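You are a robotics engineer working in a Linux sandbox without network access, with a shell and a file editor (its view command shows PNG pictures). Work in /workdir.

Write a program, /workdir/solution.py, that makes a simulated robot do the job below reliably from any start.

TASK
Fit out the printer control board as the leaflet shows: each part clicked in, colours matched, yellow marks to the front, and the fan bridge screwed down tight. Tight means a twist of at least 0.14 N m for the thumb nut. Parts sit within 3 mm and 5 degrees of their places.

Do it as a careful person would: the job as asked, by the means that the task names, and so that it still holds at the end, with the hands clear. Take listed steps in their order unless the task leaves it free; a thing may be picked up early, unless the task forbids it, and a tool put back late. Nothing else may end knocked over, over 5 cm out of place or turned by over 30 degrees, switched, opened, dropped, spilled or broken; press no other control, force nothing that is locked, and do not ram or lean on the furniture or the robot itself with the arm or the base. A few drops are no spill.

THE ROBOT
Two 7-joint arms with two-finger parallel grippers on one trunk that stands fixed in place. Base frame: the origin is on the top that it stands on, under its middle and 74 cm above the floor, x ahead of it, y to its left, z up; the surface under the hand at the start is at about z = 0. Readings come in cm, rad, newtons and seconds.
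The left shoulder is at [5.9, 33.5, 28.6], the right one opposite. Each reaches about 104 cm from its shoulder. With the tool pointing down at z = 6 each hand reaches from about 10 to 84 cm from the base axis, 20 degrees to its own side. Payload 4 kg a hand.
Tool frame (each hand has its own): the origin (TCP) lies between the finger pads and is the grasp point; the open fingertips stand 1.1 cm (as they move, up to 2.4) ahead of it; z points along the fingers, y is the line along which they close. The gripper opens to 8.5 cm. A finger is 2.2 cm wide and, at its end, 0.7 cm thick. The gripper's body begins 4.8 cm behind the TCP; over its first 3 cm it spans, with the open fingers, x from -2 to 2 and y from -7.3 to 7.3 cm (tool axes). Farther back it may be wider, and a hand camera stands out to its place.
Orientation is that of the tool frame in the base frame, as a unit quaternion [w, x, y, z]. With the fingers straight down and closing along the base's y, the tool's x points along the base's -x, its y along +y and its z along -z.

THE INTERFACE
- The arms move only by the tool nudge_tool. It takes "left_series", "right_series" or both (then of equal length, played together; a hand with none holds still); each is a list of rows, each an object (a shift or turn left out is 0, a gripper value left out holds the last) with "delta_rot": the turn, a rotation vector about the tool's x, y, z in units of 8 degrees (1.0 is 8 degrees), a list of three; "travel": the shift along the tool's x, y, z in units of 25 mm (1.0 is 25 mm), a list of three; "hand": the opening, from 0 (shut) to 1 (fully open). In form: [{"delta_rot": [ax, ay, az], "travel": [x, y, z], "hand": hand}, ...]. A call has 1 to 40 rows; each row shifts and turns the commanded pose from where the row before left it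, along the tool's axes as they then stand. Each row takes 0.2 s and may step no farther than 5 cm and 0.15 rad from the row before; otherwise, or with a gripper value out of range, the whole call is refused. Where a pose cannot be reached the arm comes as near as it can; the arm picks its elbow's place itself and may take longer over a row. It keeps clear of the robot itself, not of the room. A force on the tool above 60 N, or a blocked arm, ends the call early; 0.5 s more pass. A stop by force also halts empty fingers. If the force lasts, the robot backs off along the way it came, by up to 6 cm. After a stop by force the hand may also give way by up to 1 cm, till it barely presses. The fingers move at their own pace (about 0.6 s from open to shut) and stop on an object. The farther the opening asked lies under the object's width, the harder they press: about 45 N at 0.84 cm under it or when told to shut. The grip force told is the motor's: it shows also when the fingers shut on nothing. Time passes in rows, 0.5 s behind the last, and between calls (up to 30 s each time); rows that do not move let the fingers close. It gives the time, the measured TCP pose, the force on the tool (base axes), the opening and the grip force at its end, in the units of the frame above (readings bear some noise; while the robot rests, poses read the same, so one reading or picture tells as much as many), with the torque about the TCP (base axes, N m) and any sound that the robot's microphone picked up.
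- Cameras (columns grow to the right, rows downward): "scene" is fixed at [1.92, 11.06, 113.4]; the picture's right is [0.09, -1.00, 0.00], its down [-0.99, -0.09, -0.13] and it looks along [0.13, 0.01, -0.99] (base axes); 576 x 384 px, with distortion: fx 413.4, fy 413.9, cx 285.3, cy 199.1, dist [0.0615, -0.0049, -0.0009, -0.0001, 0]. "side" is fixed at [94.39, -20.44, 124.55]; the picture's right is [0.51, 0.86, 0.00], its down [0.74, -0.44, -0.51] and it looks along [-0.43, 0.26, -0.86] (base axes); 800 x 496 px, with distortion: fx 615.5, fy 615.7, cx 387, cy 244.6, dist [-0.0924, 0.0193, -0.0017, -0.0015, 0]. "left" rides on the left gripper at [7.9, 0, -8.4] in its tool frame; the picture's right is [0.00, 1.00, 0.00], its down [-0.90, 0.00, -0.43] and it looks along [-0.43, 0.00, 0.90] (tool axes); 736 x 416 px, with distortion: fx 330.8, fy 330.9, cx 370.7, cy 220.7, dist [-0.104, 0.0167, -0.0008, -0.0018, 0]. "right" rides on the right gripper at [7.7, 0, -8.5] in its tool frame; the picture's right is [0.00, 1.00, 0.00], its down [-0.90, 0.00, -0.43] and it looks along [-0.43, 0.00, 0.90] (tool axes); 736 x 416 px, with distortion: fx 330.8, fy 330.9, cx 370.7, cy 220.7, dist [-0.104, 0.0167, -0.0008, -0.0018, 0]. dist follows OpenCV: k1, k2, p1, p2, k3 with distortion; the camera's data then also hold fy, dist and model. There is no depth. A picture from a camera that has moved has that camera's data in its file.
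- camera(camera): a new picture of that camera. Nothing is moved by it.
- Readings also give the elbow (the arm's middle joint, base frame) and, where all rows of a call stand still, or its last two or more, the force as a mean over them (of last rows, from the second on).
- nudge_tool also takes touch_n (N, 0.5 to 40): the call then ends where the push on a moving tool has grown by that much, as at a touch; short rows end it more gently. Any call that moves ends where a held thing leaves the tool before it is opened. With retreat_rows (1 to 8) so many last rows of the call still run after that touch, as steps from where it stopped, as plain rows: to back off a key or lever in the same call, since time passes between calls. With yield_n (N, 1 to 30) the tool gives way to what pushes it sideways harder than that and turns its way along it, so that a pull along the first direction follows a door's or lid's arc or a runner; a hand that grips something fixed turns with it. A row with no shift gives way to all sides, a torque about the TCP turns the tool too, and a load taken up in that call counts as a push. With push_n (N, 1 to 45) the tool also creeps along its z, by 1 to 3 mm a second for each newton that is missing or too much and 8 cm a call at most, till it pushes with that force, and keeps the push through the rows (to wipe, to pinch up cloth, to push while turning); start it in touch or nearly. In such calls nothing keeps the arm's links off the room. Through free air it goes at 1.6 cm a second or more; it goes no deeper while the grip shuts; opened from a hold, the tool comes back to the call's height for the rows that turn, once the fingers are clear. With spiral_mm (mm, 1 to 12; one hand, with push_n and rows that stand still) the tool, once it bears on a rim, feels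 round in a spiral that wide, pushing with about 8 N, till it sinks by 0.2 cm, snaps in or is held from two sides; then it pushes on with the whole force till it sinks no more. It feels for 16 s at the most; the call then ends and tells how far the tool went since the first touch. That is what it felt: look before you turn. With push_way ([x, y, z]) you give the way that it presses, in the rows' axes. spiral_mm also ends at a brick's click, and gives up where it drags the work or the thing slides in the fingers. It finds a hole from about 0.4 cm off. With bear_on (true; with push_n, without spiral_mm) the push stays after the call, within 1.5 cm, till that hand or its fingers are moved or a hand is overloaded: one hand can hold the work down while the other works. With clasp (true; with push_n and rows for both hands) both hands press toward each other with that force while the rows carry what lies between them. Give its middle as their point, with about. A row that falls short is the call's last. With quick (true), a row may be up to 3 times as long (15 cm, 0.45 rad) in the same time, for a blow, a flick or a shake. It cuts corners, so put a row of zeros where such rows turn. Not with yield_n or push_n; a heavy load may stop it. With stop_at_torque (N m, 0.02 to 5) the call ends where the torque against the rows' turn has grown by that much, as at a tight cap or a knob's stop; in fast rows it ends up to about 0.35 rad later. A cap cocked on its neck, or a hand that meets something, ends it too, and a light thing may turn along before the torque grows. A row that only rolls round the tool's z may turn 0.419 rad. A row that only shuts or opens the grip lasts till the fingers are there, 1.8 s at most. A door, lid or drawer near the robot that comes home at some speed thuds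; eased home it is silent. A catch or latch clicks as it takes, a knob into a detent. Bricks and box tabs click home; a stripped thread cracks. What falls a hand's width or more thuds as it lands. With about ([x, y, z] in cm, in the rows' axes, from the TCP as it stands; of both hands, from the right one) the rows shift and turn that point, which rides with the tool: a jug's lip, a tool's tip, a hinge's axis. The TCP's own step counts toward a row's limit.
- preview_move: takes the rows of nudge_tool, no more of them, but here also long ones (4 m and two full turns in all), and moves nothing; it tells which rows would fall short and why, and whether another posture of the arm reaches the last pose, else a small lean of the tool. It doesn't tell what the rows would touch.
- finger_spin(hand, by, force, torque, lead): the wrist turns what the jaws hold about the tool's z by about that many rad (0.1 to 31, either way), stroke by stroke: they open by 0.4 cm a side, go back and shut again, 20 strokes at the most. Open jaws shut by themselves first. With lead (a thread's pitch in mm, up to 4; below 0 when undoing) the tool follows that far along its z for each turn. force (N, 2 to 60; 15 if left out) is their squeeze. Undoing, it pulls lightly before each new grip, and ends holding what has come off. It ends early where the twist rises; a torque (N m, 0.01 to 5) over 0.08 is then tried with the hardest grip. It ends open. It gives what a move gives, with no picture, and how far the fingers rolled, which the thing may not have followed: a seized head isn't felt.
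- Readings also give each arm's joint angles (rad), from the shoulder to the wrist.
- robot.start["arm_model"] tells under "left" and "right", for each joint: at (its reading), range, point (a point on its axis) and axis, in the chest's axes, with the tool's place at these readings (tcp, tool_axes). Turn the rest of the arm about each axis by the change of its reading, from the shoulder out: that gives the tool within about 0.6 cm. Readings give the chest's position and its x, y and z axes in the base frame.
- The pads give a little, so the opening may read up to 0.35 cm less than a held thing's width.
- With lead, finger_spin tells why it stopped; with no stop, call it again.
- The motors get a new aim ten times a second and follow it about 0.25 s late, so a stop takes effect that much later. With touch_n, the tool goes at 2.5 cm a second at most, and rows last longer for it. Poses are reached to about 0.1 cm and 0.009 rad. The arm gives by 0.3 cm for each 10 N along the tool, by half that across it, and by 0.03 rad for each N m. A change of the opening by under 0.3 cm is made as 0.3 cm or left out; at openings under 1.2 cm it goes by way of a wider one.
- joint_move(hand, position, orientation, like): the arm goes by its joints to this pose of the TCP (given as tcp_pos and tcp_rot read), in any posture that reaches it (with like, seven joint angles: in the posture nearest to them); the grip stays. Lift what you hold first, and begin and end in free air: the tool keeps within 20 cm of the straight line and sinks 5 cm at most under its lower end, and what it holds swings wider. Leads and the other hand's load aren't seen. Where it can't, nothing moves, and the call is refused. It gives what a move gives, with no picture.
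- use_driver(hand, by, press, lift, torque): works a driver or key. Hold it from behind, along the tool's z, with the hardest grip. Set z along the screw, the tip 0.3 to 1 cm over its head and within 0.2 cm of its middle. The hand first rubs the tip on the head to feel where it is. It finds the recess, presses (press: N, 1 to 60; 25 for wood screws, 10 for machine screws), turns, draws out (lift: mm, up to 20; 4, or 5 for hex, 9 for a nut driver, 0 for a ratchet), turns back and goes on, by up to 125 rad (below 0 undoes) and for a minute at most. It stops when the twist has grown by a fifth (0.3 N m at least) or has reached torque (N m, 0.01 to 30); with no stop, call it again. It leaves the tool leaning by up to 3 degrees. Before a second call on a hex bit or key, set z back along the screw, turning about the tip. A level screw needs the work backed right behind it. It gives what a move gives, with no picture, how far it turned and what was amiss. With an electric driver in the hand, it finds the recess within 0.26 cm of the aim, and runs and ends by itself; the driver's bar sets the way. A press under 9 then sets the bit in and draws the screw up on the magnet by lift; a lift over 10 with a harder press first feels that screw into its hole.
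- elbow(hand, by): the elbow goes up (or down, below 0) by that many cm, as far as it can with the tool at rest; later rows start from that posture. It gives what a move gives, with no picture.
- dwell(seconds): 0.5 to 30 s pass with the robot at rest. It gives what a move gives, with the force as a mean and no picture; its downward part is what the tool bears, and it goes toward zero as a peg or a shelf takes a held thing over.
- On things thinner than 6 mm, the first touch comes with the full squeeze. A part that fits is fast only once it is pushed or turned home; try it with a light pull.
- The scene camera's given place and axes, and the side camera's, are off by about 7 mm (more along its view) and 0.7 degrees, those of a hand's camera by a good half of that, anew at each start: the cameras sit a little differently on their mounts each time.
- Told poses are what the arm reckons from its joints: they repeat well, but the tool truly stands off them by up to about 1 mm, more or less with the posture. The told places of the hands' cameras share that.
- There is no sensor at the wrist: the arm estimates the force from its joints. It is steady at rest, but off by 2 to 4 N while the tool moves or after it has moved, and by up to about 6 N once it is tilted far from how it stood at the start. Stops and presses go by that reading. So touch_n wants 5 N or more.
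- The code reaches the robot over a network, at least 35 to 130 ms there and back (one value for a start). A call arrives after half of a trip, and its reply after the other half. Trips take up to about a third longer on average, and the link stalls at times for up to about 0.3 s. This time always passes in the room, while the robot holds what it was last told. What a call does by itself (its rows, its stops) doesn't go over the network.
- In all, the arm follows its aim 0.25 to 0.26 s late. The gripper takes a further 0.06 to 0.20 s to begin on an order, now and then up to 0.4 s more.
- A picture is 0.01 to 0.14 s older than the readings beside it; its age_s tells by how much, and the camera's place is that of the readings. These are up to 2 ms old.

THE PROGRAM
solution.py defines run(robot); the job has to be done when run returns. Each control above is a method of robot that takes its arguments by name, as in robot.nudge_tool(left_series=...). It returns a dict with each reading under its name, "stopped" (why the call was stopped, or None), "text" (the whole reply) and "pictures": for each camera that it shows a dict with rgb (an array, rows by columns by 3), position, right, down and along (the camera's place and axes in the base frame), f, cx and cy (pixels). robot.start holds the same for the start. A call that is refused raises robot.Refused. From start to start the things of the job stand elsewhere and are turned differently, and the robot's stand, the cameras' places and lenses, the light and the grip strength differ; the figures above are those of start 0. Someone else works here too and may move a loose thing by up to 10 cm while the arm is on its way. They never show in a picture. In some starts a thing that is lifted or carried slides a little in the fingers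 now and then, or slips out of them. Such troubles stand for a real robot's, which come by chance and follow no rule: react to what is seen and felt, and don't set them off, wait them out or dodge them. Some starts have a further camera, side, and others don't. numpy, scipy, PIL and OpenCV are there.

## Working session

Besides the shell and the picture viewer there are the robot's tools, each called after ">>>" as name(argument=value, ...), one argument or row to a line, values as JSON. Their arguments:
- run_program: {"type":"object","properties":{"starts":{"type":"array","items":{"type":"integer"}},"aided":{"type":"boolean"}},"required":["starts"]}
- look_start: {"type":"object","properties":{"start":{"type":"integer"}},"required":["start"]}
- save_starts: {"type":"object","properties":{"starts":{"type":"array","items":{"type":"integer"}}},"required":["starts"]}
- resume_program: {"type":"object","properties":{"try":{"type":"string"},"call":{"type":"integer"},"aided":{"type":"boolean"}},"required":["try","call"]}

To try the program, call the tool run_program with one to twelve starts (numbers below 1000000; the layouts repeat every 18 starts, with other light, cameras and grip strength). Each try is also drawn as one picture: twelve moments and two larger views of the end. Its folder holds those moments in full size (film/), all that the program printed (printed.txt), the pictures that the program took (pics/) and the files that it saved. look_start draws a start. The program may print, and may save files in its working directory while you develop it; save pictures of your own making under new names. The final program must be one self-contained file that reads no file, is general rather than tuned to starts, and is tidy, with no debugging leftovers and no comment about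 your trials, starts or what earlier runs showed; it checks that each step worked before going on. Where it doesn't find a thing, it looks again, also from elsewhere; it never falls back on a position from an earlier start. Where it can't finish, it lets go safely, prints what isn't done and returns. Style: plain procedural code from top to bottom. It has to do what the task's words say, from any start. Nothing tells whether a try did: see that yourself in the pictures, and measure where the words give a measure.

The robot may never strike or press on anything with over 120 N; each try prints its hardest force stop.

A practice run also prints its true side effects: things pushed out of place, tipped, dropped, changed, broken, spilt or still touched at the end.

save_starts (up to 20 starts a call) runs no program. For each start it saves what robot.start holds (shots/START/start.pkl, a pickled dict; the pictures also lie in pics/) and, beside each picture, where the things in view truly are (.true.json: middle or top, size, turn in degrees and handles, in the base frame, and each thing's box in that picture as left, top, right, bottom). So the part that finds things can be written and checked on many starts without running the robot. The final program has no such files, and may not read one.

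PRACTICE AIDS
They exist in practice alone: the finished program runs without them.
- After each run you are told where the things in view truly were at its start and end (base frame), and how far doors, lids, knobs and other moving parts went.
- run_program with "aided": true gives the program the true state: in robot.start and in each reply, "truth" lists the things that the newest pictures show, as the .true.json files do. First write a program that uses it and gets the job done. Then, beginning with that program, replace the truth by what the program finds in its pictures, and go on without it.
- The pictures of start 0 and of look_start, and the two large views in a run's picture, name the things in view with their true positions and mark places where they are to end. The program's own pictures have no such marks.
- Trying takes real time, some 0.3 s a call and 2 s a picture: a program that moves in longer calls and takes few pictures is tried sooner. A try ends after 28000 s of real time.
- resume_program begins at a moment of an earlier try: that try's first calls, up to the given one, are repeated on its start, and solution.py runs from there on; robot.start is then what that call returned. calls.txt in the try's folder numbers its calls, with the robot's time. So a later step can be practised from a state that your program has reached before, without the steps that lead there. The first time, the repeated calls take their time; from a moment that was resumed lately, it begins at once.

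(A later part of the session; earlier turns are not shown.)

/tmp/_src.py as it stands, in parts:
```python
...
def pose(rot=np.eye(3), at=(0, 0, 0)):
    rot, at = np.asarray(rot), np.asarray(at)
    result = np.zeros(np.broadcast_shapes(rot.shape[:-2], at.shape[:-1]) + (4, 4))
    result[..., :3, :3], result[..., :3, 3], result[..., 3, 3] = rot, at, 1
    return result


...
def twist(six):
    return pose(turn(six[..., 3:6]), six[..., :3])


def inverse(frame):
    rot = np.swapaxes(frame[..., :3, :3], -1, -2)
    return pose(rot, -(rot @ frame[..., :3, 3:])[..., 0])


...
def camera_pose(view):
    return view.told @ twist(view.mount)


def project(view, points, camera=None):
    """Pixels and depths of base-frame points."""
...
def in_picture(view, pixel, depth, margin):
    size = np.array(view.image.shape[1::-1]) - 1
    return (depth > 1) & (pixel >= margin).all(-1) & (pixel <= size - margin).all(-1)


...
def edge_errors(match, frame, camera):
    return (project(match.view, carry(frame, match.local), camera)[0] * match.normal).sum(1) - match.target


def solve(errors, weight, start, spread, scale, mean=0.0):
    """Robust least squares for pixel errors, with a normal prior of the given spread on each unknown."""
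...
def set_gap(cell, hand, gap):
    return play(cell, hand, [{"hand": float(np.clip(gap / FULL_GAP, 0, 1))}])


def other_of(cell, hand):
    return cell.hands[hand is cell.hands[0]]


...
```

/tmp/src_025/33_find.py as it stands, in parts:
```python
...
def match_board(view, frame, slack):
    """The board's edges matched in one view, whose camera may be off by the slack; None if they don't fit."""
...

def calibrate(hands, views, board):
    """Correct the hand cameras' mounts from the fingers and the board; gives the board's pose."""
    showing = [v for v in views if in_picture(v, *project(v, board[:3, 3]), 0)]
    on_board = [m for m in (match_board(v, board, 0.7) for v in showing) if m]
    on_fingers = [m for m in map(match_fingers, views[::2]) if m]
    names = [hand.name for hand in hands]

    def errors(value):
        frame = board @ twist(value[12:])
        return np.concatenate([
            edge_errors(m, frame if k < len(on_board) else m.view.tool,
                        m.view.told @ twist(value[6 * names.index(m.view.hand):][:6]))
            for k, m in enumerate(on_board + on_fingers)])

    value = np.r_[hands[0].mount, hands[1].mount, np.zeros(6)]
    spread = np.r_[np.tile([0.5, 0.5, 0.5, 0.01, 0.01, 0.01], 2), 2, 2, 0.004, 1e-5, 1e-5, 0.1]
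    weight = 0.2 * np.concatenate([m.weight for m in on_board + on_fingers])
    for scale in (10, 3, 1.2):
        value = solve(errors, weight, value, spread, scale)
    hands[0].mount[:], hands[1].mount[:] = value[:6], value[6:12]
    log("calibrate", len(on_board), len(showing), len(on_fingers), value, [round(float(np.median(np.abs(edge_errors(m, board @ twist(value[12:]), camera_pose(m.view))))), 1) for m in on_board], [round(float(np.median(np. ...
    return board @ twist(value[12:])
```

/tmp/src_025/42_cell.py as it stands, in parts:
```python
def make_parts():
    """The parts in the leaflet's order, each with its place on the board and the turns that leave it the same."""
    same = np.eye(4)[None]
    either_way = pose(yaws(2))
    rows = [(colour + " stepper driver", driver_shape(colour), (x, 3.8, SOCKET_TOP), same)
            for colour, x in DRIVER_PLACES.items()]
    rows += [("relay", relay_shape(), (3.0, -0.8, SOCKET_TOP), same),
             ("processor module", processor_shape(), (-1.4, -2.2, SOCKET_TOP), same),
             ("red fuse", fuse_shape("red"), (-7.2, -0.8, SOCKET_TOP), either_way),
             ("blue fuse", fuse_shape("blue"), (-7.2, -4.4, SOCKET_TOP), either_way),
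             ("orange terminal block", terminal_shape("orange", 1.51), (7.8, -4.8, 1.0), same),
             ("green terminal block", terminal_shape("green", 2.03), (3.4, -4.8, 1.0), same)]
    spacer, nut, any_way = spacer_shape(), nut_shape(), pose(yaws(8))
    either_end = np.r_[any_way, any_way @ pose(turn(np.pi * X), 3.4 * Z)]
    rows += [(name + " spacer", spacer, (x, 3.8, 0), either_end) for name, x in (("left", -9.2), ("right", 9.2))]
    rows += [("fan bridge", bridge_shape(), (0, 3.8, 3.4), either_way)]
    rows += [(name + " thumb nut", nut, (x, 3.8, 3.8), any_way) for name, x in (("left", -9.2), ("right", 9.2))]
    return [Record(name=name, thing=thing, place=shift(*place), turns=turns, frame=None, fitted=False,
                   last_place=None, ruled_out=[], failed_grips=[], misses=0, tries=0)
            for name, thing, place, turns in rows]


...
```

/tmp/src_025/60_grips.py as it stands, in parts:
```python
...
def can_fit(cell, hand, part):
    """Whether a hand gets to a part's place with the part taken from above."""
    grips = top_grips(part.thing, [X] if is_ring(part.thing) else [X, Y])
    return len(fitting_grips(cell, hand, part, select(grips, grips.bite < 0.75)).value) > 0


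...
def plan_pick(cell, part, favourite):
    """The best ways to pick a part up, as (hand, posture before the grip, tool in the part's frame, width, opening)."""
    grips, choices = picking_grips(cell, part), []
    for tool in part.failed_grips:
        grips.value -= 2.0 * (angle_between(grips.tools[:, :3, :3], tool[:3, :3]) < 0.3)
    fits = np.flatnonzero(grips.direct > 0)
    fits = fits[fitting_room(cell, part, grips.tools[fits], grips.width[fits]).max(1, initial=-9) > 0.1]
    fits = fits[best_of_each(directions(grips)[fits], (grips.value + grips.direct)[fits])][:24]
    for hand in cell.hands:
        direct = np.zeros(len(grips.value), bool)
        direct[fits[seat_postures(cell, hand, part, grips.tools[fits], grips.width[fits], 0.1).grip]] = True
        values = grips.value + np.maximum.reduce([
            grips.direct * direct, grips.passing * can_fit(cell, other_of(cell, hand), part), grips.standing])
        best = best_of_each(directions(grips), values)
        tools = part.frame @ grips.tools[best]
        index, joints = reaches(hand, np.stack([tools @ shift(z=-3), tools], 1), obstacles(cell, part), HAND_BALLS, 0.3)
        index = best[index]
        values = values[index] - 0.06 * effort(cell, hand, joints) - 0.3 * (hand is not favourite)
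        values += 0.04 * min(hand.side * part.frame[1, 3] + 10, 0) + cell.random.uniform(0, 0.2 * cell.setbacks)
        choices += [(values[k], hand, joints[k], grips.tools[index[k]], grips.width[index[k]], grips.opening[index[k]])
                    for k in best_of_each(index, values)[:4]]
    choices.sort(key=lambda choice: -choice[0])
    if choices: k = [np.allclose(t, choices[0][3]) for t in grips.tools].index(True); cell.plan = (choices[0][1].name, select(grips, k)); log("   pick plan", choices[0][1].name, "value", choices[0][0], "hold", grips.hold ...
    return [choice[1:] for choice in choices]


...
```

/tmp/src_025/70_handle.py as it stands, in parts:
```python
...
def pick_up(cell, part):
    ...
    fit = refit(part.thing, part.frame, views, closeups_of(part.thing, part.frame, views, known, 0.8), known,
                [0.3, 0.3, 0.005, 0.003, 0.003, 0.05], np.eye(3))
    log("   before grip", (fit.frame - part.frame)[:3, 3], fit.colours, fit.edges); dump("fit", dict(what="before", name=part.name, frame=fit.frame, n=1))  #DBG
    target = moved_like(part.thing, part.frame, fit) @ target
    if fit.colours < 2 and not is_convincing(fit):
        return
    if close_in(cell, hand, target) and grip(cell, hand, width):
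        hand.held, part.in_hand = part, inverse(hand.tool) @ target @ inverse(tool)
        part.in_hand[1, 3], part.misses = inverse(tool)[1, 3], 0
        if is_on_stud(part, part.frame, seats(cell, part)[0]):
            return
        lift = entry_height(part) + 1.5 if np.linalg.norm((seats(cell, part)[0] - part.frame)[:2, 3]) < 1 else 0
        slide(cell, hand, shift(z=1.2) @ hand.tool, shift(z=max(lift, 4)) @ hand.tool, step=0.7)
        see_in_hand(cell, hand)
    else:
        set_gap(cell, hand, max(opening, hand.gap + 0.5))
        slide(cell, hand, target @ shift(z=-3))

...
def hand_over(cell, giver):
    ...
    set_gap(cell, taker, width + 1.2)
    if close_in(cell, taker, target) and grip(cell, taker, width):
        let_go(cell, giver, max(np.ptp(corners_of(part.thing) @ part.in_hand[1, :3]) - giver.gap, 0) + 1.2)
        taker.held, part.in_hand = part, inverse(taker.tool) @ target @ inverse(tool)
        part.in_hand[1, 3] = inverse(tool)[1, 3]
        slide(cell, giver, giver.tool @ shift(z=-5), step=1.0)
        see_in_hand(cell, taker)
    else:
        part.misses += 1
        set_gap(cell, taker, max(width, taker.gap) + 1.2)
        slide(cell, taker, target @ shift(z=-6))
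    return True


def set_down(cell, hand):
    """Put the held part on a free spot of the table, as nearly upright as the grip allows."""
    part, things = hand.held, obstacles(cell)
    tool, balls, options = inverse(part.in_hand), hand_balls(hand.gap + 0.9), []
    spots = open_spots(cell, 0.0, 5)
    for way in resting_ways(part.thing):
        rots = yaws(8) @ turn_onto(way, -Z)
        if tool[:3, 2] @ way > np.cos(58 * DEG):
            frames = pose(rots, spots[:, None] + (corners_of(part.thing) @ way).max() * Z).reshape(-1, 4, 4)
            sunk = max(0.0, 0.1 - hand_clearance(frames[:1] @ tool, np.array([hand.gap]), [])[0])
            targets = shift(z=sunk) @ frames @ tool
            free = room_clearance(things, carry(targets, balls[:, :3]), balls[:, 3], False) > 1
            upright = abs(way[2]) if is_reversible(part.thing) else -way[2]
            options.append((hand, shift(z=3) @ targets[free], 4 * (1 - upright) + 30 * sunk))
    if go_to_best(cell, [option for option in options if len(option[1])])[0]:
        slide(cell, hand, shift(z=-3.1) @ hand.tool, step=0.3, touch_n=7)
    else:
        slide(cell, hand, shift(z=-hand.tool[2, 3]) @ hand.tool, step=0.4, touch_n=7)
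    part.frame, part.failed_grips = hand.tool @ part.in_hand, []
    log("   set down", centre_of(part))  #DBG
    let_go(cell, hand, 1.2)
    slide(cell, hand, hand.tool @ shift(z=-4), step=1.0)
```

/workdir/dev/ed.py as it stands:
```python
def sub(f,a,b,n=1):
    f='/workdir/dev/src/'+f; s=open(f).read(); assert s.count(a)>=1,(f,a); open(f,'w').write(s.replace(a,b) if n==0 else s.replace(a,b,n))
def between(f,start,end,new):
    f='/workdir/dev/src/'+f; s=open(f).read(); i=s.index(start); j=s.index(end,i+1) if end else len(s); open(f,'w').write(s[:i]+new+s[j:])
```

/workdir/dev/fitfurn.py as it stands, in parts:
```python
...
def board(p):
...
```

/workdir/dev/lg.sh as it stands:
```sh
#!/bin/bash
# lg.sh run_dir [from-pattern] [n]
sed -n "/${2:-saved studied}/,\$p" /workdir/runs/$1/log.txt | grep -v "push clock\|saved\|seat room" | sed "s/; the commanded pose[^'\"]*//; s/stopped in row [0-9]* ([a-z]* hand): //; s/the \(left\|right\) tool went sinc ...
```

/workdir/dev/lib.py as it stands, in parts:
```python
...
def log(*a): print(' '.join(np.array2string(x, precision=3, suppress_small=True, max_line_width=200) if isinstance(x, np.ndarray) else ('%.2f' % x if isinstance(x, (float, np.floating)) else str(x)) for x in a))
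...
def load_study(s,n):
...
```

```bash
cd /workdir/dev; W=220 ./lg.sh 019_start125 "==== red fuse" 50; W=200 ./lg.sh 019_start121 "==== relay" 60
```

```text
[ 752] ==== red fuse
[ 758] looked right 2 [ 9.81 -1.55 0.21] tilt 86.68 colours 4.39 edges 0.89
[ 758] pick plan right value 1.98 hold 0.29 bite 0.34 direct -0.00 pass -0.00 w 1.91 3.01 lean 42.00 jaw [-1. 0. -0.] way [0. 0.78 0.62] 8
[ 769] before grip [-0.07 -0.07 -0. ] 1.69 0.78
[ 774] grip right 1.87 for 1.91
[ 776] in hand [-0.06 0. 0. ] [ 0.02 0.15 -0.01] colours 1.30 edges 0.34 [2.51 1.19]
[ 776] hand-over plan bite [] w [] [] 0
[ 783] set down [ 31.63 -26.07 0.23]
[ 790] looked right 2 [ 31.65 -26.05 0.21] tilt 86.68 colours 3.37 edges 0.92
[ 790] pick plan right value 3.55 hold 0.58 bite 0.37 direct 0.00 pass -0.00 w 1.91 3.01 lean 0.00 jaw [1. 0. 0.] way [ 0. -1. -0.06] 8
[ 796] before grip [-0.05 0.03 0. ] 4.51 0.90
[ 803] grip right 1.87 for 1.91
[ 806] in hand [0.08 0. 0. ] [ 0.01 0.02 -0.02] colours 2.79 edges 0.45 [4.16 3.46]
[ 806] hand-over plan bite [] w [] [] 0
[ 811] set down [ 46.85 -23.04 0.17]
[ 818] looked right 2 [ 46.83 -23.05 0.21] tilt 86.68 colours 4.13 edges 0.86
[ 818] pick plan right value 4.06 hold 0.58 bite 0.37 direct 0.00 pass -0.00 w 1.91 3.01 lean 0.00 jaw [1. 0. 0.] way [ 0. -1. -0.06] 8
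[ 824] before grip [-0.04 0.02 0. ] 4.49 0.95
[ 828] grip right 1.87 for 1.91
[ 831] in hand [ 0.05 -0. 0. ] [-0.02 0.02 0.03] colours 2.54 edges 0.56 [4.07 3.35]
[ 831] hand-over plan bite [] w [] [] 0
[ 836] set down [ 46.74 -23.03 0.18]
[ 843] looked right 2 [ 46.74 -22.99 0.21] tilt 86.68 colours 4.36 edges 0.82
[ 843] pick plan right value 3.91 hold 0.58 bite 0.37 direct 0.00 pass -0.00 w 1.91 3.01 lean 0.00 jaw [1. 0. 0.] way [ 0. -1. -0.06] 8
[ 849] before grip [-0.04 -0.03 0. ] 4.57 0.95
[ 854] grip right 1.87 for 1.91
[ 856] in hand [ 0.06 -0. 0. ] [-0.01 0.09 0.01] colours 2.62 edges 0.59 [4.2 3.62]
[ 856] hand-over plan bite [] w [] [] 0
[ 861] set down [ 46.75 -23.02 0.24]
[ 868] looked right 2 [ 46.75 -23.02 0.21] tilt 86.68 colours 3.64 edges 0.93
[ 868] pick plan right value 4.79 hold 0.58 bite 0.37 direct 0.00 pass -0.00 w 1.91 3.01 lean 0.00 jaw [1. 0. 0.] way [ 0. -1. -0.06] 8
[ 874] before grip [-0.02 0.01 0. ] 4.55 0.94
[ 881] grip right 1.87 for 1.91
[ 884] in hand [0.06 0. 0. ] [-0.01 0.01 0.02] colours 2.96 edges 0.47 [4.36 3.65]
[ 884] hand-over plan bite [] w [] [] 0
[ 888] set down [ 46.73 -22.99 0.17]
[ 895] looked right 2 [ 46.73 -22.96 0.21] tilt 86.68 colours 4.05 edges 0.96
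[ 895] pick plan left value 4.62 hold 0.28 bite 0.25 direct 0.00 pass 2.09 w 1.85 2.95 lean 0.00 jaw [1. 0. 0.] way [ 0. -1. -0.06] 8
[ 911] before grip [-0.08 0.1 0. ] 4.20 0.82
[ 918] grip left 1.85 for 1.85
[ 920] in hand [-0.01 0.01 0. ] [ 0.04 0.29 -0.02] colours 3.28 edges 0.85 [5.26 4.81]
[ 920] hand-over plan bite [0.43 0.43 0.55] w [0.51 0.51 1.91] [5.06 5.06 4.33] 25 [ 48. -24.72 5.78] tip z [0. 0. 0.85] jaw [ 0. -1. 0.]
[ 931] offered [ 0.19 -0.14 -0.02] [ 0.57 -0.12 0.19] colours 1.67 edges 0.79 [3.55 2.87]
[ 937] grip right 0.52 for 0.51
[ 941] in hand [0.02 0. 0. ] [-0. -0.16 0.01] colours 1.28 edges 0.95 [3.41 2.72]
[ 955] board seen [ 0.15 0.01 -0.01] [ 0. -0. -0.05] 0.57
[ 959] push 8 {} sank 0.40 [ 1. -1.1 6.9]
[ 959] gauge -0.01 at [-7.1 0.5 0.64]
[ 966] push 7 {} sank 0.42 [-0.2 -2.7 6.5]
[ 967] push 13 {} sank 0.07 [-1.5 -5.1 12.5]
[ 632] ==== relay
[ 634] no route right True [ 4. -0.39]
[ 636] looked right 2 [13.98 27.61 0.79] tilt 90.00 colours 2.93 edges 0.94
[ 636] pick plan left value 2.66 hold 1.09 bite 1.09 direct 0.00 pass 0.00 w 1.99 3.09 lean 42.00 jaw [0. 1. 0.] way [-0.74 0. -0.67] 8
[ 654] before grip [-0.02 -0.12 -0. ] 1.69 0.99
[ 661] grip left 2.01 for 1.99
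[ 663] in hand [-0.13 -0. -0. ] [ 0. 0.2 -0.02] colours 1.30 edges 0.70 [3.05 2.24]
[ 663] hand-over plan bite [] w [] [] 0
[ 672] set down [ 32.15 -28.88 1.17]
[ 684] looked right 2 [ 32.19 -28.92 1.12] tilt 0.00 colours 1.64 edges 1.00
[ 684] pick plan right value 9.00 hold 1.15 bite 0.67 direct 4.99 pass 0.00 w 1.58 2.68 lean 0.00 jaw [1. 0. 0.] way [-0. -0. -1.] 8
[ 692] before grip [ 0.01 -0.03 0. ] 2.07 0.98
[ 698] grip right 1.58 for 1.58
[ 700] in hand [-0.05 -0. -0. ] [ 0.01 -0.18 -0.02] colours 2.19 edges 0.98 [4.36 2.11]
[ 707] board seen [ 0.01 -0.03 0.01] [0. 0. 0.04] 0.61
[ 709] reply {'stopped': 'the held thing left the tool'}
[ 709] SLIPPED Slipped()
[ 709] search relay [23.87 13.88 0. ]
[ 717] candidate relay 1.71 [24.26 16.38 2.67] 
[ 717] candidate relay 1.66 [33.72 10.38 1.18] spare
[ 726] looked left 2 [24.59 16.14 3.96] tilt 162.96 colours 1.99 edges 0.40
[ 726] pick plan right value 6.15 hold 0.85 bite 0.45 direct -0.00 pass 2.66 w 1.99 3.09 lean 17.62 jaw [-0. -1. -0.] way [-0.01 0. 1. ] 8
[ 744] before grip [-0. 0.13 0. ] 1.17 0.36
[ 749] grip right 1.68 for 1.99
[ 751] in hand [-0.2 -0. -0. ] [-0.01 -0.04 -0.01] colours 1.85 edges 0.26 [2.93 2.24]
[ 751] hand-over plan bite [0.85 0.85 0.85] w [1.99 1.99 1.58] [5.64 5.64 5.64] 25 [37.95 -5.98 19.63] tip z [0. 0. 0.73] jaw [ 0. -1. 0.]
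[ 774] offered [-0.1 -0.16 0.28] [-0.06 -0.15 -0.23] colours 0.52 edges 0.48 [1.94 1.21 0.99 1.18 1.77]
[ 782] grip left 1.58 for 1.99
[ 785] hand-over plan bite [0.85 0.85 0.85] w [1.99 1.99 1.58] [5.64 5.64 5.64] 25 [37.95 -5.98 19.63] tip z [0. 0. 0.73] jaw [ 0. -1. 0.]
[ 793] offered [-0.17 -0.12 0.35] [ 0.05 -0.21 -0.07] colours 0.37 edges 0.40 [1.67 0.93 0.75 1.06 1.05]
[ 803] grip left 1.58 for 1.99
[ 805] hand-over plan bite [0.85 0.85 0.85] w [1.99 1.99 1.58] [5.64 5.64 5.64] 25 [37.95 -5.98 19.63] tip z [0. 0. 0.73] jaw [ 0. -1. 0.]
[ 814] offered [-0.14 -0.14 0.28] [ 0.04 -0.29 -0.14] colours 0.32 edges 0.45 [1.7 1. 0.84 1.1 1.07]
[ 821] grip left 1.58 for 1.99
[ 824] hand-over plan bite [0.85 0.85 0.85] w [1.99 1.99 1.58] [5.64 5.64 5.64] 25 [37.95 -5.98 19.63] tip z [0. 0. 0.73] jaw [ 0. -1. 0.]
[ 832] offered [-0.15 -0.12 0.34] [ 0.16 -0.17 -0.14] colours 0.39 edges 0.39 [1.68 1.04 0.76 1.03 1.05]
[ 839] grip left 1.58 for 1.99
[ 850] reply {'stopped': "the force on the tool changed by as much as was asked's line, as far along as the tool got"}
[ 851] set down [ 50.01 -11.03 1.49]
[ 859] looked right 2 [ 48.16 -10.99 1. ] tilt 90.00 colours 2.33 edges 0.64
[ 859] pick plan right value 7.79 hold 0.81 bite 1.75 direct 0.00 pass 2.66 w 1.58 2.68 lean 0.00 jaw [-1. -0. -0.] way [ 0. 1. -0.] 8
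[ 871] before grip [-0.05 -0.07 0. ] 2.75 0.97
[ 878] grip right 1.58 for 1.58
[ 881] in hand [-0.09 -0. 0. ] [-0. 0.13 -0.02] colours 2.93 edges 0.93 [5.02 4.11]
[ 881] hand-over plan bite [0.79 0.79 0.79] w [1.58 1.99 1.99] [6.14 5.54 5.54] 25 [50. -9.29 6.84] tip z [0. 0. 0.79] jaw [-1. -0. 0.]
[ 894] offered [ 0.21 -0.05 -0.05] [-0.35 1.07 0.16] colours 1.55 edges 0.99 [3.73 3.15 1.84 1.5 1.22]
[ 901] grip left 1.58 for 1.58
[ 904] in hand [-0.09 -0.01 0. ] [-0.04 -0.15 -0.03] colours 1.87 edges 0.99 [4.06 3.43]
[ 909] board seen [0.02 0.02 0.01] [ 0. -0. 0.08] 0.66
[ 913] push 8 {} sank 0.44 [-1.1 -0.2 6.5]
[ 913] gauge -0.05 at [ 5.2 -1.5 0.63]
[ 918] push 7 {} sank 0.43 [-0.6 1.1 6.2]
[ 920] push 13 {} sank 0.21 [-1.7 0.8 12.8]
[ 922] reply {'heard': 'snap'}
[ 922] push 19 {} sank 0.30 [-1.7 0.5 17.1]
[ 922] sunk to [ 0. 0.07 -0.02] of 0.63 clicks 1
[ 929] reply {'stopped': "the force on the tool changed by as much as was asked's line, as far along as the tool got"}
[ 930] push 20 {} sank 0.02 [-1.9 2.2 21.4]
[ 930] pressed [-0.03 0.04 -0.02] [-1.9 2.2 21.4] 1
[ 932] ==== processor module
```

```bash
cd /workdir/dev; export OMP_NUM_THREADS=1; cat > /tmp/e.py <<'EOF'
from ed import *
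between('33_find.py','def calibrate',None,'''def calibrate(hands, views, board):
    """Correct the hand cameras' mounts from the fingers and the board; gives the board's pose.

    Each view may see the board a little aside, by the arm's own error in that posture."""
    showing = [v for v in views if in_picture(v, *project(v, board[:3, 3]), 0)]
    on_board = [m for m in (match_board(v, board, 0.7) for v in showing) if m]
    on_fingers = [m for m in map(match_fingers, views[::2]) if m]
    matches, names = on_board + on_fingers, [hand.name for hand in hands]

    def errors(value):
        changes = twist(value.reshape(-1, 6))
        frames = list(board @ changes[2] @ changes[3:]) + [m.view.tool for m in on_fingers]
        return np.concatenate([edge_errors(m, frame, m.view.told @ changes[names.index(m.view.hand)])
                               for m, frame in zip(matches, frames)])

    spread = np.ravel([(0.5, 0.5, 0.5, 0.01, 0.01, 0.01)] * 2 + [(2, 2, 0.004, 1e-5, 1e-5, 0.1)] +
                      [(0.06, 0.06, 0.06, 0.001, 0.001, 0.002)] * len(on_board))
    value = np.zeros(len(spread))
    for scale in (10, 3, 1.2):
        value = solve(errors, 0.2 * np.concatenate([m.weight for m in matches]), value, spread, scale)
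    hands[0].mount[:], hands[1].mount[:] = value[:6], value[6:12]
    log("calibrate", len(on_board), len(showing), len(on_fingers), value[:18], np.linalg.norm(value[18:].reshape(-1, 6)[:, :3], axis=1), [round(float(np.median(np.abs(edge_errors(m, m.view.tool, camera_pose(m.view))))), 1) for m in on_fingers])  #DBG
    return board @ twist(value[12:18])
''')
sub('60_grips.py','''        values = grips.value + np.maximum.reduce([
            grips.direct * direct, grips.passing * can_fit(cell, other_of(cell, hand), part), grips.standing])
''','''        use = np.maximum.reduce([grips.direct * direct, grips.passing * can_fit(cell, other_of(cell, hand), part),
                                 grips.standing])
        values = grips.value + use - 2 * part.set_downs * (use <= 0)
''')
sub('42_cell.py','misses=0, tries=0)','misses=0, tries=0, set_downs=0)')
sub('70_handle.py','''    part.frame, part.failed_grips = hand.tool @ part.in_hand, []
''','''    part.frame, part.failed_grips, part.set_downs = hand.tool @ part.in_hand, [], part.set_downs + 1
''')
sub('70_handle.py','''        part.misses += 1
        set_gap(cell, taker, max''','''        part.misses += 2
        set_gap(cell, taker, max''')
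EOF
PYTHONPATH=.:$PYTHONPATH python3 /tmp/e.py; cat > cal8.py <<'EOF'
from lib import *
for s in (123,130):
    cell,V=load_study(s,'019'); V=V[:16]
    for h in cell.hands: h.mount[:]=0
    t=time.time(); print(calibrate(cell.hands,V,cell.board)[:3,3],cell.board[:3,3],time.time()-t)
EOF
PYTHONPATH=.:$PYTHONPATH python3 cal8.py; grep -h "  grip " ../runs/01[89]_*/log.txt | awk '{d=$(NF-2)-$NF; b=sprintf("%.1f",d); c[b]++} END{for(k in c) print k,c[k]}' | sort -n
```

```text
calibrate 14 14 8 [ 0.058 -0.333  0.325  0.003  0.009 -0.006  0.165  0.03  -0.121 -0.002  0.007  0.008 -0.148  0.058  0.001  0.     0.    -0.003] [0.117 0.028 0.133 0.202 0.246 0.159 0.143 0.194 0.212 0.211 0.254 0.419 0.411 0.184] [0.6, 0.6, 0.5, 0.7, 0.7, 0.5, 0.6, 0.7]
[35.428 -5.827  1.603] [35.371 -5.975  1.601] 11.8323073387146
calibrate 13 13 8 [-0.212 -0.029 -0.285 -0.002  0.011  0.001  0.224 -0.482  0.222  0.001 -0.003 -0.007  0.     0.003  0.001 -0.     0.     0.   ] [0.097 0.118 0.112 0.083 0.015 0.075 0.009 0.03  0.044 0.078 0.127 0.112 0.099] [0.6, 0.7, 0.6, 0.5, 0.6, 0.7, 0.5, 0.7]
[30.228 19.12   1.603] [30.226 19.12   1.602] 11.799061059951782
-1.9 3
-1.5 1
-1.2 1
-0.5 1
-0.4 4
-0.3 1
-0.1 76
-0.0 233
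0.0 994
0.1 62
0.8 1
```

```bash
cd /workdir/dev; export OMP_NUM_THREADS=1; cat > /tmp/e.py <<'EOF'
from ed import *
sub('70_handle.py','''        part.in_hand[1, 3], part.misses = inverse(tool)[1, 3], 0
''','''        part.in_hand[1, 3], part.misses = inverse(tool)[1, 3], 0 if abs(hand.gap - width) < 0.22 else 3
''')
EOF
PYTHONPATH=.:$PYTHONPATH python3 /tmp/e.py; python3 build.py t_full.py
```

```text
2607 lines
```

```bash
cd /workdir/dev; sed -i 's/abs(hand.gap - width) < 0.22 else 3/abs(hand.gap - width) < 0.22 else 4/' src/70_handle.py; python3 build.py t_full.py
```

```text
2607 lines
```

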